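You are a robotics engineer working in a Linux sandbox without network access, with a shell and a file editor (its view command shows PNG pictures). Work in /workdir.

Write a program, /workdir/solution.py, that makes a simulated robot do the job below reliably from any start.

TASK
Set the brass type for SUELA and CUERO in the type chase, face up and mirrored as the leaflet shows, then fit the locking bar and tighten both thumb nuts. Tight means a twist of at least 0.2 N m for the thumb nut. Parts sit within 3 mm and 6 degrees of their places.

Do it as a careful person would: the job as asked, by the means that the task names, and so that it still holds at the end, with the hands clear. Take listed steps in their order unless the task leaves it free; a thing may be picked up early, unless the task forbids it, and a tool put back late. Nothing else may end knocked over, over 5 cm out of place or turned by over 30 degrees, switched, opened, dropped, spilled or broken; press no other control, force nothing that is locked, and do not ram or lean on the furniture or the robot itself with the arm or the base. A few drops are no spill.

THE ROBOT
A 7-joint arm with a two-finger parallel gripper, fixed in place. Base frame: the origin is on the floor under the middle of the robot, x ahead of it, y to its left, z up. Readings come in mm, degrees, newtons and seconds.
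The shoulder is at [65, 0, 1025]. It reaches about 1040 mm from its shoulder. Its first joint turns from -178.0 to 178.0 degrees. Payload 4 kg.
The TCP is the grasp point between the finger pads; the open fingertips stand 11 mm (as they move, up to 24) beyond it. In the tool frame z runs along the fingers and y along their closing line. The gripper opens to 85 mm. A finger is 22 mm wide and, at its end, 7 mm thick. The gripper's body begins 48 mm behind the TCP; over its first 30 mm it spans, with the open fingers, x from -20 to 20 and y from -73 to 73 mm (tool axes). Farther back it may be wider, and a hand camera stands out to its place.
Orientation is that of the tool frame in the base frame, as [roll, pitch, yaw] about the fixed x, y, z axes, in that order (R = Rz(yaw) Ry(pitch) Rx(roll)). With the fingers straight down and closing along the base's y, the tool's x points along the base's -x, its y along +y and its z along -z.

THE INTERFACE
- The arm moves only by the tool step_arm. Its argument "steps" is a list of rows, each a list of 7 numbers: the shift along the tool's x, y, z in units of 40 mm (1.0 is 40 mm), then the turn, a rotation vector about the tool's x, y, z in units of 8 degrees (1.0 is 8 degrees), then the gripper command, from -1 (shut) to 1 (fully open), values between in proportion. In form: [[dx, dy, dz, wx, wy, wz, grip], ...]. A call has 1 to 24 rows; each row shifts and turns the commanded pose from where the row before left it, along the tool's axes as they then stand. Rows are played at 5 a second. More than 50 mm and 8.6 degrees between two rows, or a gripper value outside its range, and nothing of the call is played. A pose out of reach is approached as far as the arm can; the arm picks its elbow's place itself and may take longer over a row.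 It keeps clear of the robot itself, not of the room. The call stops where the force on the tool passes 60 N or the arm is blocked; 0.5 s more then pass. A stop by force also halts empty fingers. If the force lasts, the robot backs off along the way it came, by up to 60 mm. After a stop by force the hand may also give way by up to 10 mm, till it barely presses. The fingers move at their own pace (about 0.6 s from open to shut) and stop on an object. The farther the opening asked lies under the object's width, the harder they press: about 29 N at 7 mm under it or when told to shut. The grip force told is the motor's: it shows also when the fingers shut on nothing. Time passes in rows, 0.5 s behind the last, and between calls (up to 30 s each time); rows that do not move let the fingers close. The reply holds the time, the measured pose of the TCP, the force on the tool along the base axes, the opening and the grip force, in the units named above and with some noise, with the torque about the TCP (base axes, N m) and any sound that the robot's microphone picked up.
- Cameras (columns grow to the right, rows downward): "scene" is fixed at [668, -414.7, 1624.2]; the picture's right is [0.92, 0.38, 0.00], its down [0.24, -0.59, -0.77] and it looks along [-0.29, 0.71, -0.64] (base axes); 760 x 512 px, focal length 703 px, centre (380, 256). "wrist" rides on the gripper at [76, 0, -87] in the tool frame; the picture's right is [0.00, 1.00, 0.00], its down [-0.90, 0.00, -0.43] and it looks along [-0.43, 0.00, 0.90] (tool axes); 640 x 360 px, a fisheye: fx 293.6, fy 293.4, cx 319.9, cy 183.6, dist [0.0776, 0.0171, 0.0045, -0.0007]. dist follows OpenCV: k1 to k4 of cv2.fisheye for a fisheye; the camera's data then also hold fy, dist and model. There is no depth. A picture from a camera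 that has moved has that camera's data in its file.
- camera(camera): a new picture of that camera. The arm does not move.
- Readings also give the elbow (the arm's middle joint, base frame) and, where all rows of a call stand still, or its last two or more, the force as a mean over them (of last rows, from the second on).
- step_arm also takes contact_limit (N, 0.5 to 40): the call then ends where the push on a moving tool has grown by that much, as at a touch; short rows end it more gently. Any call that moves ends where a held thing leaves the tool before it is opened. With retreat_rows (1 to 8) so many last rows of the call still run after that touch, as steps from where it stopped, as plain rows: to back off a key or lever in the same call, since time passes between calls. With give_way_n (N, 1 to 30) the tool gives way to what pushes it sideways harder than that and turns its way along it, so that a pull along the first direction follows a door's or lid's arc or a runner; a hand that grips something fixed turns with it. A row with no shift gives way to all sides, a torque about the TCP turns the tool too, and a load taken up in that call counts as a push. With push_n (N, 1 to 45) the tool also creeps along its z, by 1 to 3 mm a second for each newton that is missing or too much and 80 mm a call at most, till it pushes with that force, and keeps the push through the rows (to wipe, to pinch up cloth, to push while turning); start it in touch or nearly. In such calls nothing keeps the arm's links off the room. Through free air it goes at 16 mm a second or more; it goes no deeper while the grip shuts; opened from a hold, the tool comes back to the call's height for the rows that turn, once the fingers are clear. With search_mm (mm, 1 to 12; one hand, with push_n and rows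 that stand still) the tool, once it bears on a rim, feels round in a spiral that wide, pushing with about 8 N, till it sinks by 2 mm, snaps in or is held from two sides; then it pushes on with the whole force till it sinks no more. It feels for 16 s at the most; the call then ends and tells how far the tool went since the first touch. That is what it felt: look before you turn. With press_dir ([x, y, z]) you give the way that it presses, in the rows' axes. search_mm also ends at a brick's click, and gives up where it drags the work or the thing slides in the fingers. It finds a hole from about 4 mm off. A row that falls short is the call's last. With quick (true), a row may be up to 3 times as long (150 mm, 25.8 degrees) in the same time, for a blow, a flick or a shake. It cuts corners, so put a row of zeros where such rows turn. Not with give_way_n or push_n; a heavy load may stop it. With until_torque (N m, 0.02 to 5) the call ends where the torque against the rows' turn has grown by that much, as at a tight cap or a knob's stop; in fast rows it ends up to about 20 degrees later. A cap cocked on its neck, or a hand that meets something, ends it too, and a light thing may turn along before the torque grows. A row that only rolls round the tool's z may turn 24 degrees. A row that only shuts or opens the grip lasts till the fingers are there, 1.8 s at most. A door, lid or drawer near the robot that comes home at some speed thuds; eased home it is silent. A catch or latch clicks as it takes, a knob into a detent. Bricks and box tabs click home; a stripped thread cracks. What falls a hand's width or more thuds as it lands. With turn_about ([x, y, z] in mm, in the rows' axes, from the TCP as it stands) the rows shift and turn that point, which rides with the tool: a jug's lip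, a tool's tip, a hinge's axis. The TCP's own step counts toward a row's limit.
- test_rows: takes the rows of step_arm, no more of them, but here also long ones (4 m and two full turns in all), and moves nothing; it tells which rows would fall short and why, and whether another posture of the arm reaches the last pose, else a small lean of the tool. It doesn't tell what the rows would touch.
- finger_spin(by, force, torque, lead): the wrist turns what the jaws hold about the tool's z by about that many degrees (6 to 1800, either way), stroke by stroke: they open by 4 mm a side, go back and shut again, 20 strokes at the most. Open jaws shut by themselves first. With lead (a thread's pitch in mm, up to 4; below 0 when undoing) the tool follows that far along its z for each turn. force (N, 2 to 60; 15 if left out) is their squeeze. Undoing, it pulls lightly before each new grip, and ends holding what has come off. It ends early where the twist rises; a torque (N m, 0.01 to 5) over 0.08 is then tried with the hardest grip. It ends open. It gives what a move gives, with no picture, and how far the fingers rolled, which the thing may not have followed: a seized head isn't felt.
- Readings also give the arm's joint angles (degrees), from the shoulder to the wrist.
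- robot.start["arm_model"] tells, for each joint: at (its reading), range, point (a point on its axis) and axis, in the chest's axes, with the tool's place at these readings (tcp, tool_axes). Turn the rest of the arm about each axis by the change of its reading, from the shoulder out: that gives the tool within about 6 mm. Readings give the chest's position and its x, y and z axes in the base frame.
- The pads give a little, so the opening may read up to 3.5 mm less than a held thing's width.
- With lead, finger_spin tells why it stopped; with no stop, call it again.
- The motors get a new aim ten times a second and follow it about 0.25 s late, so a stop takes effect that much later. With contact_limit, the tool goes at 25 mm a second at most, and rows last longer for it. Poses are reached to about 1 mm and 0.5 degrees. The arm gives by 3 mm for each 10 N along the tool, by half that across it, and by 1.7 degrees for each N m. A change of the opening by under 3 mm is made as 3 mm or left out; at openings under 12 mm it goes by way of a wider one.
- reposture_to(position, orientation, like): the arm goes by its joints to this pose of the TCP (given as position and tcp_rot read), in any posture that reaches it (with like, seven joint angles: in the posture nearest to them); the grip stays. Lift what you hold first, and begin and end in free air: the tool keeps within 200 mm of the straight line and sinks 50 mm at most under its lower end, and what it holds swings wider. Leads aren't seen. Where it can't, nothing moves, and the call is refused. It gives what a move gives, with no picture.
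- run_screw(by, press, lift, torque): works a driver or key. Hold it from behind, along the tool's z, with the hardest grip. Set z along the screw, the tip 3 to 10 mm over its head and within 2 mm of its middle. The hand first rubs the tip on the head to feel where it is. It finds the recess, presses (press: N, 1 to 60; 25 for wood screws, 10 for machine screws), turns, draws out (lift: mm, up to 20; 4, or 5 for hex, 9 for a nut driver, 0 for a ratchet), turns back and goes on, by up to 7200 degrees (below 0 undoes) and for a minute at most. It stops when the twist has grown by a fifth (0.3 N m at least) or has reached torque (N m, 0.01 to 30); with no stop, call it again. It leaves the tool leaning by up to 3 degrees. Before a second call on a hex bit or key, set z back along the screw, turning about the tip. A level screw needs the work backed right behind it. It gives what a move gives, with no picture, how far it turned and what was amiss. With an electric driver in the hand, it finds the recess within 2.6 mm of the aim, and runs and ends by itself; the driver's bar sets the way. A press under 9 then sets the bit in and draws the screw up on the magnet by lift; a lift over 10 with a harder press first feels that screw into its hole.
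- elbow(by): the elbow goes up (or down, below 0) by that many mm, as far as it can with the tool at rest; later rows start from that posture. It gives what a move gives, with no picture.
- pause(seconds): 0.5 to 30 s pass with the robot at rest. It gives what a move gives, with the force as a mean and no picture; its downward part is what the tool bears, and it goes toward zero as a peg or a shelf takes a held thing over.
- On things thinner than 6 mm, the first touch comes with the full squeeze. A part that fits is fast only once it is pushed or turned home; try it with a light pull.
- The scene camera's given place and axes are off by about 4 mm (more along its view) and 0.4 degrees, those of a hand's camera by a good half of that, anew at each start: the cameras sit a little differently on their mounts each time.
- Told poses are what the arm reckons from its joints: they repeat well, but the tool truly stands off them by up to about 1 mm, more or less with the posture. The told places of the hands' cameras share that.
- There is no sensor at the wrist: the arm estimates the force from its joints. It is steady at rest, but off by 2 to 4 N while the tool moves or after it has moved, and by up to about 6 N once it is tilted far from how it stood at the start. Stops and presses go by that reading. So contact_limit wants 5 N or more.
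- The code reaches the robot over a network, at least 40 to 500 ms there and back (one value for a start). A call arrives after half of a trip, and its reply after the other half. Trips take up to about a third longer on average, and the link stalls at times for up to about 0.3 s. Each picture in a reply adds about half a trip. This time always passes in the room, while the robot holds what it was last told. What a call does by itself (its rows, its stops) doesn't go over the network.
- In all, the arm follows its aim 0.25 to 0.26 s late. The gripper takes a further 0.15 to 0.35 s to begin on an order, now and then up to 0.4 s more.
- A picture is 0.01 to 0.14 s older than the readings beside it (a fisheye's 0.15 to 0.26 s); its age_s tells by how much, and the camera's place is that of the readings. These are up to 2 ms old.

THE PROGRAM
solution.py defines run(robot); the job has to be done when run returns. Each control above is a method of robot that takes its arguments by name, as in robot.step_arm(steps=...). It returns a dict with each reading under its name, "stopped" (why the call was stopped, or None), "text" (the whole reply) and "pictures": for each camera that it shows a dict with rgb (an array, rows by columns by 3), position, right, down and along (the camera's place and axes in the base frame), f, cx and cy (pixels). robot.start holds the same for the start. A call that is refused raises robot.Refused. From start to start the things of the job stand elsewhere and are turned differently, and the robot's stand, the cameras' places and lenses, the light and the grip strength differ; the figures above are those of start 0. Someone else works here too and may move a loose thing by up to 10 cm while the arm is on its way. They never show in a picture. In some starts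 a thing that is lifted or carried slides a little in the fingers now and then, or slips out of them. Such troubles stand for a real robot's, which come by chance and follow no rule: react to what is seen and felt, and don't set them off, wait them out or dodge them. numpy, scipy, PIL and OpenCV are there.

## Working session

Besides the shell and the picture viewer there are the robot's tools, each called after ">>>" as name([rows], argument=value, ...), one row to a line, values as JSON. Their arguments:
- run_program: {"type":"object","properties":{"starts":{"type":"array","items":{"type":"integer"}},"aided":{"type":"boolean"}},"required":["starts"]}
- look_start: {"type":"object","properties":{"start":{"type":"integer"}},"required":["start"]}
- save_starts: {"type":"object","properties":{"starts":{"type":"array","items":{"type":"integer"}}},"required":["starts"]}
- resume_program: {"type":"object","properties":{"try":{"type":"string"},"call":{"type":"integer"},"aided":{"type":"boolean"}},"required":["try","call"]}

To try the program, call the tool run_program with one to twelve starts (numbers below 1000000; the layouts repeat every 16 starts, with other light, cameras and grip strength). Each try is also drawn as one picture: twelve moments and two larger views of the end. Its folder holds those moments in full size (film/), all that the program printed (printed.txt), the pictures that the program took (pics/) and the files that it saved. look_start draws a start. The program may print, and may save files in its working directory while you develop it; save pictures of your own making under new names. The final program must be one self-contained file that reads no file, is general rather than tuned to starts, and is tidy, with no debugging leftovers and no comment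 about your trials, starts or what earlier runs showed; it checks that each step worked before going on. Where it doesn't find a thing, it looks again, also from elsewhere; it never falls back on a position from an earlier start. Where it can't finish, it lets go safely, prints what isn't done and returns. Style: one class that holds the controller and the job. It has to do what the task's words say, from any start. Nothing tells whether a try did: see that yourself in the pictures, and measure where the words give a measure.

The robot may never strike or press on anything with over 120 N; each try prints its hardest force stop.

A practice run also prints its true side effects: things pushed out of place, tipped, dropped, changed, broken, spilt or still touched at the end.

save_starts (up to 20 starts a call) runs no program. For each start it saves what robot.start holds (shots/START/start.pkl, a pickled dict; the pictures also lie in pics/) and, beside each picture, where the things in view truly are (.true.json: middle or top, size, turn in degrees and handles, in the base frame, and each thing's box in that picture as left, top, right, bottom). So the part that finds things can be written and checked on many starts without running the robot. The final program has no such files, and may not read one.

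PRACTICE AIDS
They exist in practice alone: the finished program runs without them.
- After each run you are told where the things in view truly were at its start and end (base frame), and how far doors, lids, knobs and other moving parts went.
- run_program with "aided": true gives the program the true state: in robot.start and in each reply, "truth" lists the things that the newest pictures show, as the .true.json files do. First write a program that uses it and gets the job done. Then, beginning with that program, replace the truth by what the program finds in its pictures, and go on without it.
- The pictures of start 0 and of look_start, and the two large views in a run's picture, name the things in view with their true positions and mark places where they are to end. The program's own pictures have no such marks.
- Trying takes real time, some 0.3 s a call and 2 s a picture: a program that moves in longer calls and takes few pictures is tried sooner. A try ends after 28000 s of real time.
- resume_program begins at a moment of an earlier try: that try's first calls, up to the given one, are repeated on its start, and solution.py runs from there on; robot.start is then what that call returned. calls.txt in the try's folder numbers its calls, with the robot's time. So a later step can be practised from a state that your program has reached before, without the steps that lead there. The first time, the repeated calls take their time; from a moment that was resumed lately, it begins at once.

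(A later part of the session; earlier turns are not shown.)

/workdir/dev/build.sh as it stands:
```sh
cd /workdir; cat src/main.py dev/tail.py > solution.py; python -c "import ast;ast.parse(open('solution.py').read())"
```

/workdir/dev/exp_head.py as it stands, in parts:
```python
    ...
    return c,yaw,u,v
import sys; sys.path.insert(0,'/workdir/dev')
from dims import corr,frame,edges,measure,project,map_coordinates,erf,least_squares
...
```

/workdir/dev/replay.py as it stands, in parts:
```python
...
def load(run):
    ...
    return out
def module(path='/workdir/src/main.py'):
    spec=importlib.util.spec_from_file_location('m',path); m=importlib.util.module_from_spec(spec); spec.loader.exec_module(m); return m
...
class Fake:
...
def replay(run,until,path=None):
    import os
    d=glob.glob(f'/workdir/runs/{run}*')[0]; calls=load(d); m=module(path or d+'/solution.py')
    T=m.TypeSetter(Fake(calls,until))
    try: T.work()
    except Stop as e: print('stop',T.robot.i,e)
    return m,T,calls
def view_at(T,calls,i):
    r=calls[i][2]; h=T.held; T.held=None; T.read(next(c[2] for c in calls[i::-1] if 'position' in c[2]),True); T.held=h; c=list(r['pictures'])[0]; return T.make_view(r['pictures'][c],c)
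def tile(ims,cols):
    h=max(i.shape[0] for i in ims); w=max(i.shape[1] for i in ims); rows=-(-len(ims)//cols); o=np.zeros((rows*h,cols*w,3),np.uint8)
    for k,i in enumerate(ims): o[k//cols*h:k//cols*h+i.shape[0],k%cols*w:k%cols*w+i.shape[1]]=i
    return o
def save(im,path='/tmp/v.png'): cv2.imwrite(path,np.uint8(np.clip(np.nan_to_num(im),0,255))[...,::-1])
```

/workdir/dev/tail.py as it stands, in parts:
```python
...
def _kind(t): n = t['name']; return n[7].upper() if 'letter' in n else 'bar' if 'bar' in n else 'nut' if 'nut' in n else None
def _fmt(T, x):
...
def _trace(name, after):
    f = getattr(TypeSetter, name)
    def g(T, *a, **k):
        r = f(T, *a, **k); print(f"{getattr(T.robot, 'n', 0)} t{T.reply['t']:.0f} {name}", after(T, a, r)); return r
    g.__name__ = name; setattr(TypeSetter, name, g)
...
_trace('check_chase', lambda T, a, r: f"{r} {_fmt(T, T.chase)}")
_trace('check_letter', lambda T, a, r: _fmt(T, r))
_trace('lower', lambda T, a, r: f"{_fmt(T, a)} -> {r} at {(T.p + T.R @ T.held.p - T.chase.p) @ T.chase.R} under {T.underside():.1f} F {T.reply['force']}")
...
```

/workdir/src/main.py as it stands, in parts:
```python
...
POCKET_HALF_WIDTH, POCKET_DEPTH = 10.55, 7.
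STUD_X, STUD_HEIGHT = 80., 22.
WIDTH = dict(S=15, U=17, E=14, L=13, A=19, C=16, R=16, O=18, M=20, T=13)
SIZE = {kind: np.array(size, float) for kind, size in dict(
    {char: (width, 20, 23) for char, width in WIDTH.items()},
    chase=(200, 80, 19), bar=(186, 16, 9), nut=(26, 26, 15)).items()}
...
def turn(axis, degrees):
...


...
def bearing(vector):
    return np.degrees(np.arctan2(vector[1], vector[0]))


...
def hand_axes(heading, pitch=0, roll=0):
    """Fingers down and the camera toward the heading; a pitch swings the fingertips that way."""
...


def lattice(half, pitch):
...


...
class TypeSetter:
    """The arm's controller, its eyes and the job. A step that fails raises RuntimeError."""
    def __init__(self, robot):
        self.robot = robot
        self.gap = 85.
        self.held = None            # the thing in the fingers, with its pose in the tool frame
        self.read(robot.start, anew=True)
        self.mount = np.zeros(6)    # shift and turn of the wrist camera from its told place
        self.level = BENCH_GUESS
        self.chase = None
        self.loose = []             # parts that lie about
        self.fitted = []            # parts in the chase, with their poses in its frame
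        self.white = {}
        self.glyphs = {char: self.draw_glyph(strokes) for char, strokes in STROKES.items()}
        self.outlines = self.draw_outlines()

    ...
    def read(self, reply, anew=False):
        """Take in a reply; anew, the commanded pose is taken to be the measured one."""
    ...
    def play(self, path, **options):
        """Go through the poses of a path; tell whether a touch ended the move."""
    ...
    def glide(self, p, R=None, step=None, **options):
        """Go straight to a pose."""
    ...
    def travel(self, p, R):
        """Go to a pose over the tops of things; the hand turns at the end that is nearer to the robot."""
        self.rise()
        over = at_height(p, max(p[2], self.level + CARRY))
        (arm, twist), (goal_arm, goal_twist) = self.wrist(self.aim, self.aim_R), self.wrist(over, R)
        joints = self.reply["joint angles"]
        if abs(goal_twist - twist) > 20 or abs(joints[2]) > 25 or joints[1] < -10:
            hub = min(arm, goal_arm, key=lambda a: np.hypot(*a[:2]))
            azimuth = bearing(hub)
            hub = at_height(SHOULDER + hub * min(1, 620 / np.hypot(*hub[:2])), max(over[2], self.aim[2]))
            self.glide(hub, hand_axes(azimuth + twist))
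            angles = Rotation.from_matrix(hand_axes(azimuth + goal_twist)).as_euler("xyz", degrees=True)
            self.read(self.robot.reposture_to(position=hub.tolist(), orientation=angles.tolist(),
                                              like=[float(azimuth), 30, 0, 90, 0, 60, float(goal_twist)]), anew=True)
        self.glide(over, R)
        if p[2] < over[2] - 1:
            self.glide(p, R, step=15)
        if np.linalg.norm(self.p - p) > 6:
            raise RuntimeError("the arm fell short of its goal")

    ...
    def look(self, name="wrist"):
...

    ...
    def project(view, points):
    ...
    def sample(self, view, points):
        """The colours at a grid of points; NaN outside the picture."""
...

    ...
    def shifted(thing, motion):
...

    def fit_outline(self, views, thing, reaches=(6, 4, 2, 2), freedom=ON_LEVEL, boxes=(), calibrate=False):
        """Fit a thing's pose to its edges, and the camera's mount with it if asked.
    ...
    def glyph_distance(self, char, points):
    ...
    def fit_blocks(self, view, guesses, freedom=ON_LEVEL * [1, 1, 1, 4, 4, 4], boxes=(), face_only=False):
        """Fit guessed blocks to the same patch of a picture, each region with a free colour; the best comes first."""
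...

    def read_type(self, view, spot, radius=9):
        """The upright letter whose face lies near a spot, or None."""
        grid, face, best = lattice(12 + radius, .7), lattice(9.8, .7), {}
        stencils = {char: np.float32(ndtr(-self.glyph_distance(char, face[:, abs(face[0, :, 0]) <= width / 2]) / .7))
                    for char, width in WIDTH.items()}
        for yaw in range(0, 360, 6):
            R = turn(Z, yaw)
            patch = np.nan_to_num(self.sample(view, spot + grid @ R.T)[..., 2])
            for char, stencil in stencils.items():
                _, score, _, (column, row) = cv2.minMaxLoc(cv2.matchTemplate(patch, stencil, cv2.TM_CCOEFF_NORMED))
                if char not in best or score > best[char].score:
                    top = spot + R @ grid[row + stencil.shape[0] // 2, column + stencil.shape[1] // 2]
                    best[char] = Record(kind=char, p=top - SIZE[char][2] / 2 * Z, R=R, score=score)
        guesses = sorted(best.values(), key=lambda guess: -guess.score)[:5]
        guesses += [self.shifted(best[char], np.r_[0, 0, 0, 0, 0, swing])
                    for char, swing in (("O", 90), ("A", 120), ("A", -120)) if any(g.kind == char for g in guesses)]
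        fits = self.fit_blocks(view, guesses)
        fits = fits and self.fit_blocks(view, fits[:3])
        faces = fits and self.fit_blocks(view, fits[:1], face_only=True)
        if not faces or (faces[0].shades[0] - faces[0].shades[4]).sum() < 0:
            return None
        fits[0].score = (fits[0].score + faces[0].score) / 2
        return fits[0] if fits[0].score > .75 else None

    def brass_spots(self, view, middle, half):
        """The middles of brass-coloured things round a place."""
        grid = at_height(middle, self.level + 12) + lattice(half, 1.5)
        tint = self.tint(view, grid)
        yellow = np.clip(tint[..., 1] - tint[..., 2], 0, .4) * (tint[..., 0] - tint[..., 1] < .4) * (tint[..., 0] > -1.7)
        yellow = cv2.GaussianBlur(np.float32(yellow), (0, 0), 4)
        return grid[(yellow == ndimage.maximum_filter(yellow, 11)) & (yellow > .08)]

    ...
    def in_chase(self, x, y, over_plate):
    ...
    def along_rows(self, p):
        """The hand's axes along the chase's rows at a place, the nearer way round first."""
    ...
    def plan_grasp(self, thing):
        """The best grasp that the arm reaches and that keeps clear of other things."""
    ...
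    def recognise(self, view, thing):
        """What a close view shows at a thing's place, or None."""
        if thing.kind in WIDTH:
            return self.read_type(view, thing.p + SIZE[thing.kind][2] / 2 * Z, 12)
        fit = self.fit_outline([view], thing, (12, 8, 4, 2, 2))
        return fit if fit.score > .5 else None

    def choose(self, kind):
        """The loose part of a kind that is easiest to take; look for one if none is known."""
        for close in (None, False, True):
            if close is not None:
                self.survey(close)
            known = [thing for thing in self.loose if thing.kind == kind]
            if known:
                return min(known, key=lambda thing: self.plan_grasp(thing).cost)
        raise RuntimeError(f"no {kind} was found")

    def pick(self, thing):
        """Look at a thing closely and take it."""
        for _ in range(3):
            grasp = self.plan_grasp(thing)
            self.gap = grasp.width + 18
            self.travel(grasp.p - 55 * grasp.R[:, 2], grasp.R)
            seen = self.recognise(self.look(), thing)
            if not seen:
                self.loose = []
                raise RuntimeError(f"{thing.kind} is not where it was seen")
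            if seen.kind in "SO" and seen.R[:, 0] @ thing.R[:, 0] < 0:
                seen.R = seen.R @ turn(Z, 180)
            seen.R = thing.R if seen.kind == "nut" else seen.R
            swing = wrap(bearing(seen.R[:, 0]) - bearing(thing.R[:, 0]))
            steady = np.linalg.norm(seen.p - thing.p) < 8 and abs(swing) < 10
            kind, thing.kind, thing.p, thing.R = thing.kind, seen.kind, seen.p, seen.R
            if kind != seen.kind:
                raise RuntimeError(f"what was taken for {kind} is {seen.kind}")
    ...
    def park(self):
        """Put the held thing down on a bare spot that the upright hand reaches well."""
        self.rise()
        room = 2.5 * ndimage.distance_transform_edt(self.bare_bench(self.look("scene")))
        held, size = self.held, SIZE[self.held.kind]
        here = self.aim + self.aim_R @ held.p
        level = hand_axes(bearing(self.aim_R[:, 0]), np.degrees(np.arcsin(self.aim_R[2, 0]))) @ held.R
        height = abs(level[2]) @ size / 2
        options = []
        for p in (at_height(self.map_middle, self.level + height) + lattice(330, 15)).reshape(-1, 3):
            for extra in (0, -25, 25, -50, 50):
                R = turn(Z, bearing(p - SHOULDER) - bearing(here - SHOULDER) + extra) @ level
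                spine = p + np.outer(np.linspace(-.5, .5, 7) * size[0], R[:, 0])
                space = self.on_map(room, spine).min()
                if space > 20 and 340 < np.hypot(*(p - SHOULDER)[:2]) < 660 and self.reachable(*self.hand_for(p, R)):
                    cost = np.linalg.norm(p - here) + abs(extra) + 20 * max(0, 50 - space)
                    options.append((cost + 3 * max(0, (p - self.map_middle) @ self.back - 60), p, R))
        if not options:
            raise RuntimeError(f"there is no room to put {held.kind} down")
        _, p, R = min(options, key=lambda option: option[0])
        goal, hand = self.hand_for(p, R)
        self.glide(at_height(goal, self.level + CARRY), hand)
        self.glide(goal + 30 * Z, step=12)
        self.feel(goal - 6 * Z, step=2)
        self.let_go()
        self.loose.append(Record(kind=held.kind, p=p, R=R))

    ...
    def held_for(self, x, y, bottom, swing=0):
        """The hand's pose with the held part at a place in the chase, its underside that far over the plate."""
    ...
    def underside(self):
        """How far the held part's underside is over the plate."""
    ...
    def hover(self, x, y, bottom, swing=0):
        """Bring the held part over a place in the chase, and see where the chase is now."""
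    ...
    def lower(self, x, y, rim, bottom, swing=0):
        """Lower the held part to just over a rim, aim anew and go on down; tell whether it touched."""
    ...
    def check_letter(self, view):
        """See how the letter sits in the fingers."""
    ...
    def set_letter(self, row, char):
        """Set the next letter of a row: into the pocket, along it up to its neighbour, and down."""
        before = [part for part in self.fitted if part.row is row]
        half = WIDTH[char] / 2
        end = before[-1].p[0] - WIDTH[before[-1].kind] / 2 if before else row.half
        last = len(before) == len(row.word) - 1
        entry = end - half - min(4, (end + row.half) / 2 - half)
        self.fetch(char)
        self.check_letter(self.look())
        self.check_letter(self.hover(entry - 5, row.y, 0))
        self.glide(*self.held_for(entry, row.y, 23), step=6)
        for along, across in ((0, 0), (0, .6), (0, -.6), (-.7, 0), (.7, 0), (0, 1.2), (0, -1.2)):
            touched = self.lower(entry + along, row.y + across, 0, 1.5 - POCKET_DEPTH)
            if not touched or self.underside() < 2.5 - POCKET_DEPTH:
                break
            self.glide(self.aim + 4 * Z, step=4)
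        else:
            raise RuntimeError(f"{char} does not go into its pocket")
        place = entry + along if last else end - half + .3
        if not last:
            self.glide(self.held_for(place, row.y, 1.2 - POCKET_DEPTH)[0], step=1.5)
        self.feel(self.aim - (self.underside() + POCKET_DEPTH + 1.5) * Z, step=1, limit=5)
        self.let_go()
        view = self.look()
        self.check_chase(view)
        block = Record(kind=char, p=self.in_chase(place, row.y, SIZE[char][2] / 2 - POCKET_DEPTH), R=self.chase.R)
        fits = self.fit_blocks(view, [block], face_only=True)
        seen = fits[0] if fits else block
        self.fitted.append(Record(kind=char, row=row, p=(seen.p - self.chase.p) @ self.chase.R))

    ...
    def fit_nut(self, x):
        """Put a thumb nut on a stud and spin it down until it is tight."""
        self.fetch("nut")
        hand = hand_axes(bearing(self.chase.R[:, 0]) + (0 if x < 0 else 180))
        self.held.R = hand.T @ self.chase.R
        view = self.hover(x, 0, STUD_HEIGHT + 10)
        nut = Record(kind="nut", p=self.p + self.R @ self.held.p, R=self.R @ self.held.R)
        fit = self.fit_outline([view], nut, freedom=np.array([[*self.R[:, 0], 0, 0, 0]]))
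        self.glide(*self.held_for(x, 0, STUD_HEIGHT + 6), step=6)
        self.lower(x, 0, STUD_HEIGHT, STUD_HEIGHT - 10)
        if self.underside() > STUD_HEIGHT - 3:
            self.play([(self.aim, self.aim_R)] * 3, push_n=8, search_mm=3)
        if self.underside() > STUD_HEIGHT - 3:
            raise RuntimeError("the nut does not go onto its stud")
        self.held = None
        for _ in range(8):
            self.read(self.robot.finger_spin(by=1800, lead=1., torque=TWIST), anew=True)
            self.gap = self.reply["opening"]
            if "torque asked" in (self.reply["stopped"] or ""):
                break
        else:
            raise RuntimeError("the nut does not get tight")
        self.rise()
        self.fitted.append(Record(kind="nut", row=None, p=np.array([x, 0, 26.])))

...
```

```bash
cd /workdir; python - <<'E'
s=open('src/main.py').read()
a=s.index('    def read_type('); b=s.index('    def brass_spots(')
s=s[:a]+'''    def guess_type(self, view, spot, radius):
        """Rough poses of the letters that an upright block near a spot may be."""
        grid, face, best = lattice(12 + radius, .7), lattice(9.8, .7), {}
        stencils = {char: np.float32(ndtr(-self.glyph_distance(char, face[:, abs(face[0, :, 0]) <= width / 2]) / .7))
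                    for char, width in WIDTH.items()}
        for yaw in range(0, 360, 6):
            R = turn(Z, yaw)
            red, _, blue = np.nan_to_num(self.sample(view, spot + grid @ R.T)).transpose(2, 0, 1)
            for (cue, patch), char in itertools.product(enumerate((blue, red - .75 * blue)), WIDTH):
                _, score, _, cell = cv2.minMaxLoc(cv2.matchTemplate(patch, stencils[char], cv2.TM_CCOEFF_NORMED))
                if (cue, char) not in best or score > best[cue, char].score:
                    top = spot + R @ grid[tuple(np.add(cell[::-1], np.array(stencils[char].shape) // 2))]
                    best[cue, char] = Record(kind=char, p=top - SIZE[char][2] / 2 * Z, R=R, score=score)
        guesses = []
        for guess in sorted(best.values(), key=lambda guess: -guess.score):
            if len(guesses) < 6 and not any(guess.kind == other.kind and np.linalg.norm(guess.p - other.p) < 2
                                            and guess.R[:, 0] @ other.R[:, 0] > .95 for other in guesses):
                guesses.append(guess)
        for char, swing in (("O", 90), ("A", 120), ("A", -120)):
            guesses += [self.shifted(guess, np.r_[0, 0, 0, 0, 0, swing]) for guess in guesses if guess.kind == char][:1]
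        return guesses

    def read_type(self, view, spot, radius=9, expected=()):
        """The upright letter whose face lies near a spot, or None."""
        fits = self.fit_blocks(view, self.guess_type(view, spot, radius) + list(expected))
        fits = fits and self.fit_blocks(view, fits[:3])
        faces = fits and self.fit_blocks(view, fits[:1], face_only=True)
        if not faces or (faces[0].shades[0] - faces[0].shades[4]).sum() < 0:
            return None
        fits[0].score = (fits[0].score + faces[0].score) / 2
        return fits[0] if fits[0].score > .75 else None

'''+s[b:]
s=s.replace("return self.read_type(view, thing.p + SIZE[thing.kind][2] / 2 * Z, 12)","return self.read_type(view, thing.p + SIZE[thing.kind][2] / 2 * Z, 12, [thing])")
s=s.replace('''            self.read(self.robot.reposture_to(position=hub.tolist(), orientation=angles.tolist(),
                                              like=[float(azimuth), 30, 0, 90, 0, 60, float(goal_twist)]), anew=True)
''','''            try:
                self.read(self.robot.reposture_to(position=hub.tolist(), orientation=angles.tolist(),
                                                  like=[float(azimuth), 30, 0, 90, 0, 60, float(goal_twist)]), anew=True)
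            except self.robot.Refused:
                self.play([(hub, hand_axes(azimuth + step))
                           for step in np.linspace(twist, goal_twist, 2 + int(abs(goal_twist - twist) / 7))])
''')
s=s.replace("return min(known, key=lambda thing: self.plan_grasp(thing).cost)","return min(known, key=lambda thing: self.plan_grasp(thing).cost + 1000 * max(0, .88 - thing.score))")
s=s.replace('''            if not seen:
                self.loose = []
''','''            if not seen:
                self.loose = [other for other in self.loose if other is not thing]
''')
s=s.replace("self.loose.append(Record(kind=held.kind, p=p, R=R))","self.loose.append(Record(kind=held.kind, p=p, R=R, score=1))")
s=s.replace('''        end = before[-1].p[0] - WIDTH[before[-1].kind] / 2 if before else row.half
''','''        end = before[-1].p[0] - WIDTH[before[-1].kind] / 2 if before else row.half
        packed = row.half - sum(WIDTH[part.kind] for part in before) - half
''')
s=s.replace("place = entry + along if last else end - half + .3","place = entry + along if last else packed")
s=s.replace('''        self.check_letter(self.look())
        self.check_letter(self.hover(entry - 5, row.y, 0))
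''','''        self.check_letter(self.look())
        seen = self.check_letter(self.hover(entry - 5, row.y, 0))
        if seen:
            self.held.p[0] += seen[0]
''')
open('src/main.py','w').write(s)
t=open('dev/tail.py').read()
t=t.replace("_trace('check_letter', lambda T, a, r: _fmt(T, r))","""def _inhand(T):
    tt = [t for t in T.robot.truth or [] if T.held and _kind(t) == T.held.kind]
    if not tt: return ''
    t = min(tt, key=lambda t: np.linalg.norm(T.p - t['centre'])); return f" TRUE slide {np.round((t['centre'] - T.p) @ T.R - T.held.p, 1)} tilt {t.get('tilt')}"
_trace('check_letter', lambda T, a, r: _fmt(T, r) + _inhand(T))
_trace('hover', lambda T, a, r: _inhand(T))""")
open('dev/tail.py','w').write(t)
E
sh dev/build.sh; python /tmp/a.py >/dev/null; cat > /tmp/a.py <<'E'
import sys,time; sys.path.insert(0,'/workdir/dev')
from replay import *
m0,T0,calls=replay('010',43)
m=module(); T=m.TypeSetter(Fake(calls)); T.__dict__.update({k:v for k,v in T0.__dict__.items()})
L=[t for t in T.loose if t.kind=='L'][0]
for i in [126,146]:
    v=view_at(T,calls,i); t=time.time(); r=T.read_type(v,L.p+[0,0,11.5],12); print(r and (r.kind,r.p,r.score),time.time()-t)
E
python /tmp/a.py | tail -2
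```

```text
('L', array([253.15, 364.41, 751.5 ]), np.float64(0.8702184111449234)) 0.8788695335388184
('L', array([252.4, 364.4, 751.5]), np.float64(0.8686053457461773)) 0.9907145500183105
```

>>> run_program(starts=[7], aided=true)

```text
start 7: the program ran to its end; ended at 1522 s after 441 calls; force stops 0; side effects: none; picture: runs/011_start7/film.png
truly, at the start (base frame, mm): letter s type middle [367.0, 286.0, 752.0], turned -86.0 degrees; letter u type middle [309.0, 280.0, 752.0], turned -46.0 degrees; letter e type middle [537.0, 264.0, 752.0], turned 121.0 degrees; letter l type middle [253.0, 364.0, 752.0], turned -138.0 degrees; letter a type middle [477.0, 320.0, 752.0], turned -59.0 degrees; letter c type middle [246.0, 588.0, 752.0], turned -151.0 degrees; letter u type middle [653.0, 377.0, 752.0], turned -145.0 degrees; letter e type middle [198.0, 495.0, 752.0], turned -143.0 degrees; letter r type middle [644.0, 310.0, 752.0], turned 39.0 degrees; letter o type middle [181.0, 405.0, 752.0], turned -82.0 degrees; locking bar middle [500.0, 478.0, 744.0], turned 138.0 degrees; thumb nut middle [422.0, 573.0, 747.0], turned 138.0 degrees; thumb nut middle [427.0, 278.0, 747.0], turned -83.0 degrees; type chase middle [362.0, 447.0, 760.0], turned -45.0 degrees; letter m type middle [276.0, 615.0, 752.0], turned -51.0 degrees; letter t type middle [488.0, 233.0, 752.0], turned -35.0 degrees
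truly, at the end (base frame, mm): letter s type middle [429.0, 468.0, 764.0], turned -45.0 degrees; letter u type middle [418.0, 479.0, 764.0], turned -45.0 degrees; letter e type middle [407.0, 490.0, 764.0], turned -45.0 degrees; letter l type middle [397.0, 500.0, 764.0], turned -45.0 degrees; letter a type middle [385.0, 512.0, 764.0], turned -46.0 degrees; letter c type middle [403.0, 441.0, 764.0], turned -45.0 degrees; letter u type middle [391.0, 452.0, 764.0], turned -45.0 degrees; letter e type middle [380.0, 463.0, 764.0], turned -45.0 degrees; letter r type middle [370.0, 474.0, 764.0], turned -45.0 degrees; letter o type middle [357.0, 487.0, 764.0], turned 135.0 degrees; locking bar middle [393.0, 477.0, 763.0], turned 135.0 degrees; thumb nut middle [449.0, 421.0, 775.0], turned 110.0 degrees; thumb nut middle [336.0, 534.0, 775.0], turned -164.0 degrees; type chase middle [362.0, 448.0, 760.0], turned -45.0 degrees; letter m type middle [276.0, 615.0, 752.0], turned -51.0 degrees; leaflet middle [552.0, 653.0, 873.0], turned -45.0 degrees
ck held [-0.05 -0.   20.1 ] final True lean [ 0. -0. -1.] open 25.7 F 21.5 J [ 48.  43.  16. 104. -18.  36. -84.]
385 t895 check_chase True chase[396.96 473.37 749.4 ] y-45.5 s0.70
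385 t895 hover  TRUE slide [ 1.1 -0.2 -0.6] tilt 0
388 t900 lower -80.00 0 22.00 12.00 -> True at [-79.98   0.23  38.8 ] under 21.8 F [1.0, 1.0, 0.3]
   !389 step_arm [342.8, 527.0, 800.7] 25.2 stopped in row 3: it sank and bears again, or is held from two sides; the commanded pose is now the measured one
   !390 finger_spin [335.6, 529.7, 799.0] 5.5 fingers rolled: 60.0 | strokes: 1 | stopped: the grip shut on nothing
   !391 finger_spin [336.7, 533.6, 800.4] 12.7 fingers rolled: 920.0 | strokes: 6
   !392 finger_spin [337.1, 534.5, 800.8] 12.7 fingers rolled: 900.0 | strokes: 6
   !393 finger_spin [336.2, 534.6, 801.7] 12.7 fingers rolled: 900.0 | strokes: 6
   !394 finger_spin [336.6, 533.6, 804.9] 0.0 fingers rolled: 360.0 | strokes: 3 | stopped: the grip shut on nothing
   !395 finger_spin [336.8, 534.0, 804.9] 0.0 fingers rolled: 0.0 | strokes: 0 | stopped: the jaws are shut, and hold nothing
   !396 finger_spin [336.8, 534.0, 804.9] 0.0 fingers rolled: 0.0 | strokes: 0 | stopped: the jaws are shut, and hold nothing
   !397 finger_spin [336.8, 534.0, 804.9] 0.0 fingers rolled: 0.0 | strokes: 0 | stopped: the jaws are shut, and hold nothing
fit_nut: the nut does not get tight
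415 t1225 survey M0.94 T0.95 nut0.86 L0.80 E0.76
421 t1238 recognise nut[294.78 469.13 747.4 ] y-17.0 s0.61 (err [0.8 1.1 0.4] 107)
424 t1244 pick held [ 0.12 -0.   20.1 ] final True lean [-0.    0.01 -1.  ] open 25.2 F 21.6 J [ 67.  48.   6.  90.  -7.  42. -74.]
431 t1253 check_chase True chase[396.19 474.39 749.4 ] y-45.6 s0.65
431 t1253 hover  TRUE slide [-0.3  0.6 -0.5] tilt 1
434 t1258 lower -80.00 0 22.00 12.00 -> True at [-80.06   0.12  39.2 ] under 22.2 F [-0.5, 1.2, 0.0]
   !435 step_arm [335.7, 534.8, 801.3] 25.2 stopped in row 3: it sank and bears again, or is held from two sides; the commanded pose is now the measured one
   !436 finger_spin [337.0, 534.4, 800.0] 38.4 fingers rolled: 800.0 | strokes: 5
   !437 finger_spin [336.8, 534.3, 798.9] 38.4 fingers rolled: 900.0 | strokes: 6
   !438 finger_spin [337.1, 533.8, 798.6] 37.9 fingers rolled: 529.0 | strokes: 7 | stopped: it turns too hard, or the strokes slip, at about 0.28 N m
   !439 finger_spin [337.8, 533.7, 799.7] 39.6 fingers rolled: 415.0 | strokes: 5 | stopped: the twist at the wrist rose to the torque asked for
The job is done.
```

```bash
cd /workdir; tail -n +3 runs/011_start7/printed.txt | cut -c1-190 | head -130
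```

```text
43 t87 survey nut1.00 C0.94 E0.94 R0.95 M0.93 E0.94 U0.96 T0.94 A0.95 S0.96 L0.95 U0.94 O0.94 bar0.76 nut0.75 L0.86 L0.85 L0.79
48 t100 recognise S[366.89 286.47 751.4 ] y93.6 s0.93 (err [-0.1  0.5 -0.6] 180)
51 t107 pick held [ 5.17 -0.   24.89] final True lean [-0.01  0.   -1.  ] open 19.9 F 21.4 J [  42.   38.   -2.  110.    2.   32. -132.]
53 t108 check_letter 0.11 -5.81 0.70 TRUE slide [ 0.4  0.9 -0.6] tilt 0
60 t119 check_chase True chase[392.65 478.44 749.4 ] y-45.2 s0.98
60 t119 hover  TRUE slide [ 0.1  0.1 -0.6] tilt 0
60 t119 check_letter 0.09 -3.03 0.80 TRUE slide [ 0.1  0.1 -0.6] tilt 0
63 t126 lower 29.00 19.00 0 -5.50 -> False at [29.42 18.7  15.42] under -5.6 F [-1.5, -1.4, 1.1]
69 t133 check_chase True chase[392.46 478.42 749.4 ] y-45.2 s0.98
69 t133 set_letter ===== S [32.37 19.38 14.  ]
72 t136 recognise U[309.5  280.77 751.4 ] y-46.4 s0.95 (err [ 0.5  0.8 -0.6] -0)
75 t142 pick held [ 3.21 -0.   24.1 ] final True lean [-0. -0. -1.] open 19.9 F 22.1 J [ 56.  35.  10. 120. -13.  26. -82.]
77 t144 check_letter 0.11 -3.08 0.79 TRUE slide [ 0.9  0.1 -0.6] tilt 0
82 t150 check_chase True chase[392.77 478.32 749.4 ] y-45.2 s0.99
82 t150 hover  TRUE slide [ 0.6 -0.1  0.3] tilt 0
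82 t150 check_letter -0.29 -1.53 0.81 TRUE slide [ 0.6 -0.1  0.3] tilt 0
85 t158 lower 12.37 19.00 0 -5.50 -> False at [10.98 18.   15.89] under -5.1 F [0.6, 1.7, 0.4]
91 t165 check_chase True chase[392.83 478.57 749.4 ] y-45.2 s0.95
91 t165 set_letter ===== U [16.26 19.33 14.  ]
94 t169 recognise E[537.67 265.41 751.4 ] y120.2 s0.95 (err [ 0.7  1.4 -0.6] -1)
97 t175 pick held [-5.5   0.   25.21] final True lean [ 0.  0. -1.] open 19.9 F 21.6 J [ 37.  49.  15.  85. -16.  48. -76.]
99 t176 check_letter 0.87 7.40 0.94 TRUE slide [ 0.5  0.2 -0.6] tilt 0
106 t193 check_chase True chase[392.82 478.19 749.4 ] y-45.2 s0.93
106 t193 hover  TRUE slide [ 1.9 -0.8 -0.1] tilt 0
106 t193 check_letter 1.86 2.19 0.78 TRUE slide [ 1.9 -0.8 -0.1] tilt 0
109 t201 lower -3.24 19.00 0 -5.50 -> True at [-3.32 19.1  20.11] under -0.9 F [0.0, 0.7, -1.3]
112 t205 lower -3.24 19.60 0 -5.50 -> True at [-3.37 20.48 20.8 ] under -0.2 F [-1.4, 0.6, 1.5]
115 t209 lower -3.24 18.40 0 -5.50 -> False at [-3.48 18.06 15.37] under -5.6 F [0.4, 1.0, 0.7]
121 t215 check_chase True chase[392.97 478.26 749.4 ] y-45.3 s0.95
121 t215 set_letter ===== E [ 1.31 19.25 14.  ]
126 t224 recognise L[253.1  364.78 751.4 ] y-138.7 s0.85 (err [ 0.1  0.8 -0.6] -1)
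129 t231 pick held [ 5.44  0.   24.51] final True lean [-0.  0. -1.] open 19.9 F 21.8 J [ 51.  39. -15. 111.  18.  32. 143.]
131 t232 check_letter 0.03 -5.73 0.80 TRUE slide [ 1.3  0.2 -0.6] tilt 1
138 t252 check_chase True chase[392.73 478.41 749.4 ] y-45.3 s0.97
138 t252 hover  TRUE slide [ 0.2  0.3 -0.4] tilt 1
138 t252 check_letter -0.89 -1.29 0.87 TRUE slide [ 0.2  0.3 -0.4] tilt 1
141 t260 lower -16.19 19.00 0 -5.50 -> True at [-16.2   18.61  19.79] under -1.2 F [-1.4, 1.0, -2.0]
144 t263 lower -16.19 19.60 0 -5.50 -> True at [-16.2   19.74  20.99] under -0.0 F [-0.6, 1.7, 0.6]
147 t267 lower -16.19 18.40 0 -5.50 -> False at [-16.69  18.21  15.09] under -5.9 F [-0.5, 1.0, 1.2]
153 t274 check_chase True chase[392.69 478.49 749.4 ] y-45.3 s0.98
153 t274 set_letter ===== L [-13.26  19.24  14.  ]
156 t278 recognise A[477.09 320.69 751.4 ] y-59.9 s0.94 (err [ 0.1  0.7 -0.6] -1)
159 t284 pick held [ 3.12 -0.   24.71] final True lean [ 0. -0. -1.] open 19.9 F 21.9 J [ 50.  48.  20.  90. -20.  46. -82.]
161 t285 check_letter 0.76 -6.62 0.86 TRUE slide [ 1.4  0.6 -0.6] tilt 0
166 t292 check_chase True chase[392.72 478.24 749.4 ] y-45.3 s0.94
166 t292 hover  TRUE slide [ 1.1  0.  -0.2] tilt 0
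166 t292 check_letter 0.75 -4.61 0.75 TRUE slide [ 1.1  0.  -0.2] tilt 0
169 t299 lower -30.13 19.00 0 -5.50 -> False at [-30.15  18.76  16.19] under -4.8 F [0.0, 0.1, 0.6]
174 t305 check_chase True chase[392.83 478.26 749.4 ] y-45.3 s0.93
174 t305 set_letter ===== A [-30.68  19.29  14.  ]
179 t314 recognise C[246.39 588.8  751.4 ] y-151.1 s0.81 (err [ 0.4  0.8 -0.6] -0)
182 t320 pick held [-4.53 -0.   24.42] final True lean [-0. -0. -1.] open 19.9 F 21.7 J [ 79.  58.  16.  65. -16.  59. -33.]
184 t322 check_letter 0.31 6.19 0.89 TRUE slide [-0.2 -0.5 -0.6] tilt 0
191 t335 check_chase True chase[392.93 478.72 749.4 ] y-45.3 s0.97
191 t335 hover  TRUE slide [ 1.5 -0.4 -0.4] tilt 1
191 t335 check_letter 0.84 1.62 0.87 TRUE slide [ 1.5 -0.4 -0.4] tilt 1
194 t343 lower 29.90 -19.00 0 -5.50 -> True at [ 29.69 -19.46  19.9 ] under -1.1 F [0.8, 0.5, 2.7]
197 t347 lower 29.90 -18.40 0 -5.50 -> True at [ 29.86 -19.01  20.49] under -0.5 F [0.1, 1.0, 0.9]
200 t351 lower 29.90 -19.60 0 -5.50 -> False at [ 30.2  -19.88  15.38] under -5.6 F [-0.4, -0.4, 0.7]
206 t358 check_chase True chase[393.11 478.69 749.4 ] y-45.3 s0.89
206 t358 set_letter ===== C [ 33.58 -18.64  14.  ]
211 t368 recognise U[653.25 377.55 751.4 ] y-146.0 s0.86 (err [ 0.2  0.5 -0.6] -1)
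214 t374 pick held [-4.47  0.   24.89] final True lean [ 0.  0. -1.] open 19.9 F 21.5 J [34. 72.  8. 31. -8. 78.  4.]
216 t375 check_letter 0.82 5.83 0.83 TRUE slide [ 0.1 -0.2 -0.6] tilt 0
223 t388 check_chase True chase[393.27 478.36 749.4 ] y-45.2 s0.98
223 t388 hover  TRUE slide [ 1.5 -0.  -0.2] tilt 0
223 t388 check_letter 0.73 1.73 0.85 TRUE slide [ 1.5 -0.  -0.2] tilt 0
226 t395 lower 13.08 -19.00 0 -5.50 -> True at [ 13.29 -19.52  19.83] under -1.2 F [-0.1, 0.4, -1.9]
229 t399 lower 13.08 -18.40 0 -5.50 -> True at [ 13.1  -18.19  21.02] under 0.0 F [0.2, 1.0, 1.7]
232 t403 lower 13.08 -19.60 0 -5.50 -> False at [ 12.67 -19.41  15.29] under -5.7 F [-1.1, 0.4, 0.0]
238 t410 check_chase True chase[393.22 478.32 749.4 ] y-45.3 s0.90
238 t410 set_letter ===== U [ 17.23 -18.73  14.  ]
243 t418 recognise E[197.92 495.96 751.4 ] y-142.9 s0.86 (err [-0.1  1.  -0.6] 0)
246 t424 pick held [ 5.35  0.   24.89] final True lean [ 0.  0. -1.] open 19.9 F 21.7 J [ 71.  46.  -5.  91.   6.  43. 139.]
248 t426 check_letter 0.13 -5.76 0.71 TRUE slide [ 0.7  0.6 -0.6] tilt 1
255 t445 check_chase True chase[392.93 478.59 749.4 ] y-45.2 s0.91
255 t445 hover  TRUE slide [-0.6  0.4 -0.2] tilt 1
255 t445 check_letter -1.22 -1.04 0.81 TRUE slide [-0.6  0.4 -0.2] tilt 1
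258 t453 lower -2.27 -19.00 0 -5.50 -> True at [ -2.72 -19.56  19.64] under -1.4 F [-0.8, 0.4, -0.5]
261 t457 lower -2.27 -18.40 0 -5.50 -> True at [ -2.61 -17.87  20.59] under -0.4 F [-0.3, 0.6, 1.4]
264 t461 lower -2.27 -19.60 0 -5.50 -> False at [ -2.8  -20.07  14.8 ] under -6.2 F [1.0, -0.1, -0.1]
270 t468 check_chase True chase[393.03 478.4  749.4 ] y-45.2 s0.90
270 t468 set_letter ===== E [  0.98 -18.75  14.  ]
275 t480 recognise R[644.24 310.78 751.4 ] y38.9 s0.84 (err [ 0.2  0.8 -0.6] -0)
278 t487 pick held [ 3.67 -0.   24.61] final True lean [ 0.  0. -1.] open 19.9 F 21.9 J [30. 62.  5. 53. -5. 65. 14.]
280 t488 check_letter 0.84 -6.92 0.70 TRUE slide [-0.1 -1.  -0.6] tilt 0
287 t503 check_chase True chase[392.89 478.32 749.4 ] y-45.2 s0.85
287 t503 hover  TRUE slide [-0.7  0.5 -0.3] tilt 0
287 t503 check_letter -1.45 0.23 0.79 TRUE slide [-0.7  0.5 -0.3] tilt 0
290 t510 lower -18.02 -19.00 0 -5.50 -> False at [-17.71 -19.61  15.69] under -5.3 F [-0.6, 1.0, -0.4]
296 t518 check_chase True chase[393.17 478.33 749.4 ] y-45.2 s0.91
296 t518 set_letter ===== R [-14.36 -18.69  14.  ]
301 t525 recognise O[181.47 406.12 751.4 ] y-82.6 s0.93 (err [ 0.5  1.1 -0.6] -1)
304 t531 pick held [-3.98 -0.   24.79] final True lean [ 0. -0. -1.] open 19.9 F 22.0 J [  81.   38.   12.  111.  -14.   32. -143.]
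306 t532 check_letter 0.26 6.39 0.90 TRUE slide [ 1.   0.5 -0.6] tilt 0
313 t551 check_chase True chase[393.22 478.2  749.4 ] y-45.3 s0.96
313 t551 hover  TRUE slide [ 2.1 -0.2  0.1] tilt 0
313 t551 check_letter 2.28 3.76 0.73 TRUE slide [ 2.1 -0.2  0.1] tilt 0
316 t558 lower -32.13 -19.00 0 -5.50 -> True at [-32.99 -19.64  19.61] under -1.4 F [1.4, 0.8, 1.3]
319 t562 lower -32.13 -18.40 0 -5.50 -> True at [-31.66 -17.74  20.9 ] under -0.1 F [-1.9, -0.2, 1.7]
322 t566 lower -32.13 -19.60 0 -5.50 -> False at [-31.93 -19.89  15.71] under -5.3 F [0.7, 0.7, 0.7]
327 t572 check_chase True chase[392.88 478.27 749.4 ] y-45.3 s0.94
327 t572 set_letter ===== O [-31.59 -18.69  14.  ]
331 t576 recognise bar[500.57 478.52 744.4 ] y137.3 s0.74 (err [0.6 0.5 0.4] -1)
334 t582 pick held [-0.25 -0.   21.7 ] final True lean [ 0. -0. -1.] open 16.1 F 21.8 J [ 41.  63. -15.  55.  15.  63.  82.]
339 t588 check_chase True chase[393.03 478.42 749.4 ] y-45.3 s0.76
339 t588 hover  TRUE slide [-0.7 -0.2  0.1] tilt 0
342 t593 lower 0 0 22.00 14.80 180 -> False at [ 0.14 -0.34 29.  ] under 15.0 F [0.6, 0.2, -1.5]
348 t604 press_on 9.20
352 t612 press_on 8.80
356 t616 recognise nut[423.58 573.61 747.4 ] y1.5 s0.94 (err [1.6 0.6 0.4] -137)
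359 t621 pick held [-0.39  0.   21.1 ] final True lean [ 0.  0. -1.] open 25.7 F 21.7 J [ 52.  68. -18.  45.  18.  69.  84.]
364 t627 check_chase True chase[394.71 477.11 749.4 ] y-45.2 s0.70
364 t627 hover  TRUE slide [ 0.7 -0.3 -0.5] tilt 0
367 t632 lower 80.00 0 22.00 12.00 -> True at [80.15 -0.27 38.9 ] under 21.9 F [0.4, 0.5, 1.3]
   !368 step_arm [448.8, 420.3, 802.4] 25.2 stopped in row 3: it sank and bears again, or is held from two sides; the commanded pose is now the measured one
   !369 finger_spin [449.2, 420.4, 800.4] 38.4 fingers rolled: 1000.0 | strokes: 6
   !370 finger_spin [449.1, 420.5, 798.8] 38.4 fingers rolled: 900.0 | strokes: 6
   !371 finger_spin [449.5, 421.4, 798.6] 38.4 fingers rolled: 720.0 | strokes: 5
   !372 finger_spin [448.8, 421.0, 798.8] 38.9 fingers rolled: 273.0 | strokes: 4 | stopped: the twist at the wrist rose to the torque asked for
377 t883 recognise nut[427.17 279.21 747.4 ] y6.0 s0.89 (err [0.2 1.2 0.4] 89)
380 t888 pick held [-0.05 -0.   20.1 ] final True lean [ 0. -0. -1.] open 25.7 F 21.5 J [ 48.  43.  16. 104. -18.  36. -84.]
385 t895 check_chase True chase[396.96 473.37 749.4 ] y-45.5 s0.70
385 t895 hover  TRUE slide [ 1.1 -0.2 -0.6] tilt 0
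388 t900 lower -80.00 0 22.00 12.00 -> True at [-79.98   0.23  38.8 ] under 21.8 F [1.0, 1.0, 0.3]
   !389 step_arm [342.8, 527.0, 800.7] 25.2 stopped in row 3: it sank and bears again, or is held from two sides; the commanded pose is now the measured one
   !390 finger_spin [335.6, 529.7, 799.0] 5.5 fingers rolled: 60.0 | strokes: 1 | stopped: the grip shut on nothing
   !391 finger_spin [336.7, 533.6, 800.4] 12.7 fingers rolled: 920.0 | strokes: 6
   !392 finger_spin [337.1, 534.5, 800.8] 12.7 fingers rolled: 900.0 | strokes: 6
   !393 finger_spin [336.2, 534.6, 801.7] 12.7 fingers rolled: 900.0 | strokes: 6
```

View /workdir/runs/011_start7/film.png

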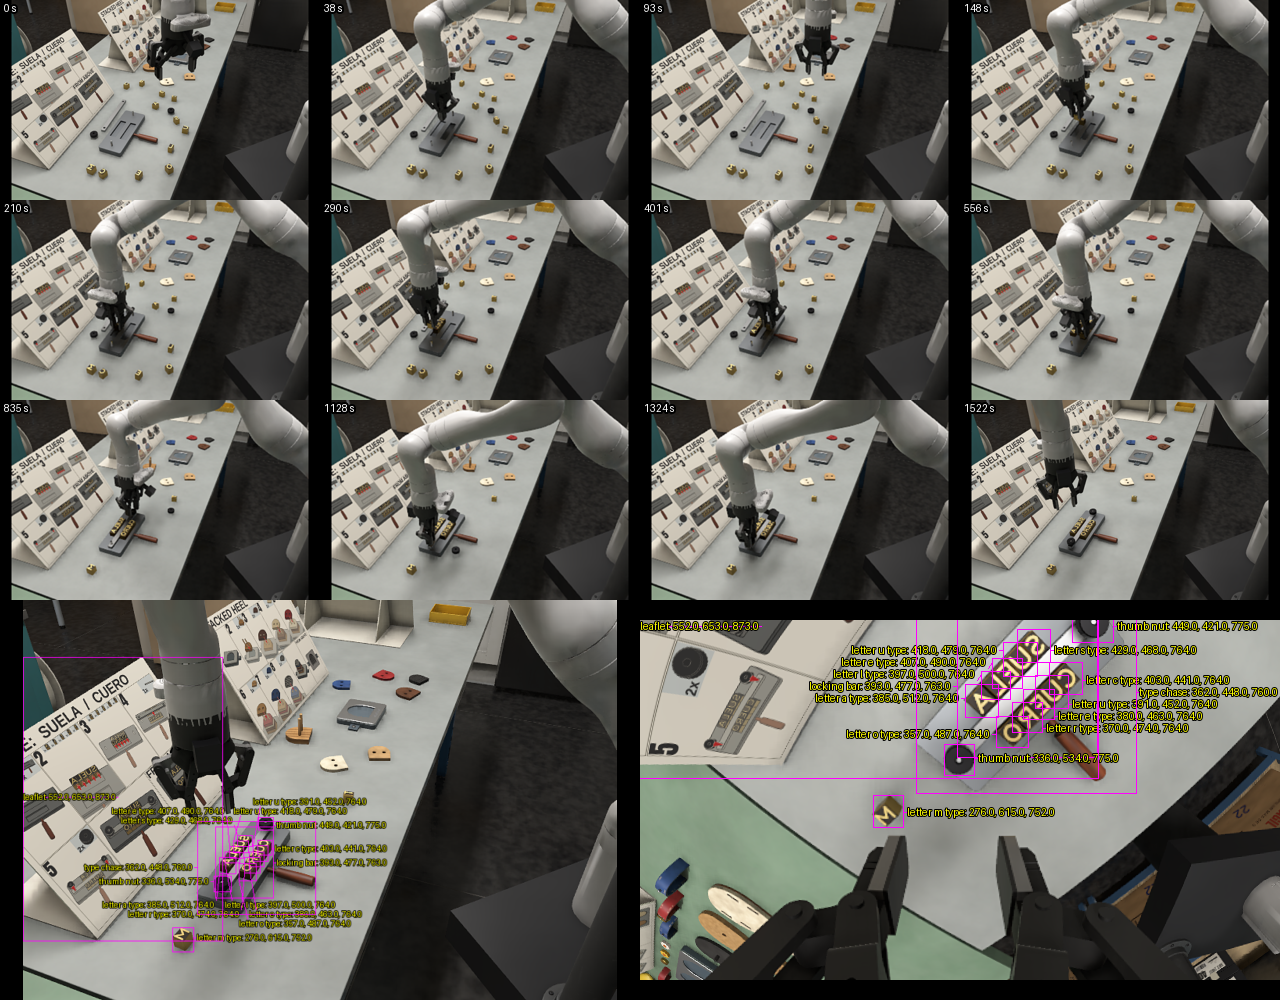

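```bash
cd /workdir; cat > /tmp/a.py <<'E'
import sys,time,io,contextlib; sys.path.insert(0,'/workdir/dev')
from replay import *
calls=load('011')
m=module(); T=m.TypeSetter(Fake(calls)); T.mount=np.array([3.29,-0.04,1.84,-0.01,0.17,0.01]); T.level=739.9
R=m.Record
T.chase=R(kind='chase',p=np.array([393.0,478.4,749.4]),R=m.turn(m.Z,-45.25))
ims=[]
for i in (339,364,385,431):
    v=view_at(T,calls,i); im=cv2.resize(np.uint8(v.rgb),None,fx=1.5,fy=1.5,interpolation=cv2.INTER_CUBIC)
    pts=T.chase.p+T.outlines['chase'][:,:3]@T.chase.R.T
    pts=np.vstack([pts,T.in_chase(80,0,22),T.in_chase(-80,0,22)])
    for x,y in (T.project(v,pts)+.5)*1.5-.5: cv2.circle(im,(int(x),int(y)),1,(255,0,0),-1)
    ims.append(im[:,130:830])
save(tile(ims,2))
E
python /tmp/a.py
```

```text
(no output)
```

View /tmp/v.png

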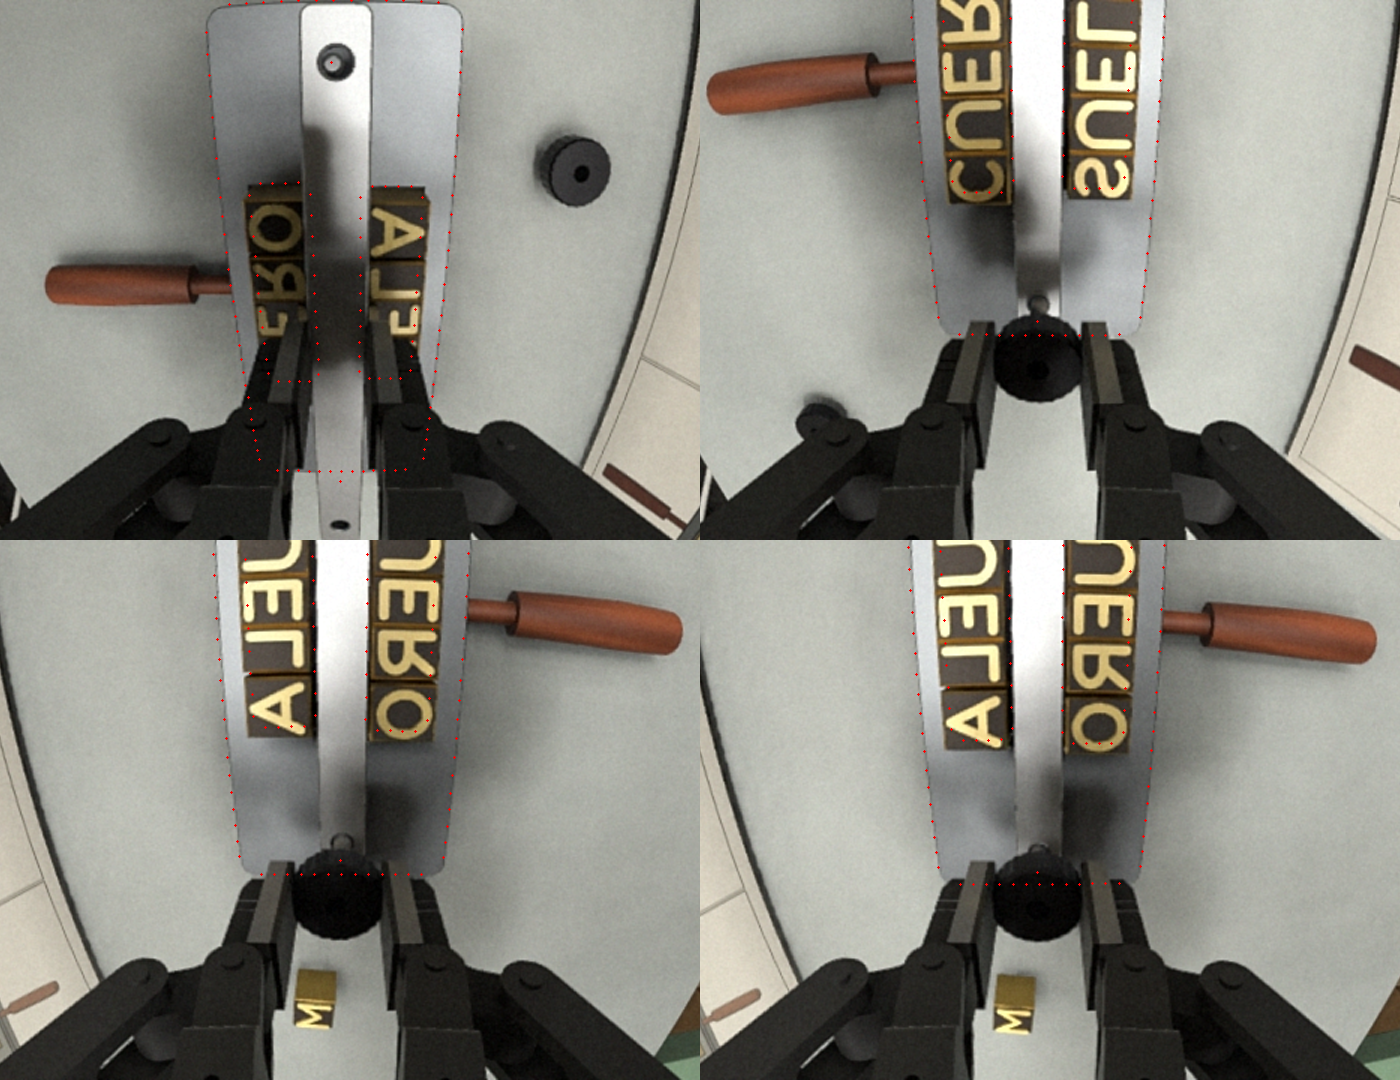

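```bash
cd /workdir; python - <<'E'
s=open('src/main.py').read()
s=s.replace('''        hand = hand_axes(bearing(self.chase.R[:, 0]) + (0 if x < 0 else 180))
        self.held.R = hand.T @ self.chase.R
        view = self.hover(x, 0, STUD_HEIGHT + 10)
        nut = Record(kind="nut", p=self.p + self.R @ self.held.p, R=self.R @ self.held.R)
        fit = self.fit_outline([view], nut, freedom=np.array([[*self.R[:, 0], 0, 0, 0]]))
''','''        hand = self.along_rows(self.in_chase(x, 0, 0))[0]
        self.held.R = hand.T @ self.chase.R
        view = self.hover(x - 35 * hand[:, 0] @ self.chase.R[:, 0], 0, STUD_HEIGHT + 10)
        nut = Record(kind="nut", p=self.p + self.R @ self.held.p, R=self.R @ self.held.R)
        fit = self.fit_outline([view], nut, freedom=np.array([[*self.R[:, 0], 0, 0, 0]]))
        print("nut in hand", (fit.p - nut.p) @ self.R, fit.score)
        self.glide(*self.held_for(x, 0, STUD_HEIGHT + 12), step=12)
''')
s=s.replace('''            if "torque asked" in (self.reply["stopped"] or ""):
                break
''','''            if "torque asked" in (self.reply["stopped"] or ""):
                break
            if self.gap < 20:
                raise RuntimeError("the nut came off its stud")
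''')
s=s.replace('''        for along, across in ((0, 0), (0, .6), (0, -.6), (-.7, 0), (.7, 0), (0, 1.2), (0, -1.2)):
            touched = self.lower(entry + along, row.y + across, 0, 1.5 - POCKET_DEPTH)
            if not touched or self.underside() < 2.5 - POCKET_DEPTH:
                break
''','''        for along, across in np.add((0, self.drift), ((0, 0), (0, .6), (0, -.6), (-.8, 0), (.8, 0), (0, 1.2), (0, -1.2))):
            touched = self.lower(entry + along, row.y + across, 0, 1.5 - POCKET_DEPTH)
            if not touched or self.underside() < -3:
                self.drift = across
                break
''')
s=s.replace("self.glide(self.held_for(place, row.y, 1.2 - POCKET_DEPTH)[0], step=1.5)","self.glide(self.held_for(place, row.y + across, 1.2 - POCKET_DEPTH)[0], step=1.5)")
s=s.replace('''        self.white = {}
''','''        self.drift = 0              # how far across the rows the pockets are felt from where they are seen
        self.white = {}
''')
open('src/main.py','w').write(s)
E
sh dev/build.sh
```

```text
(no output)
```

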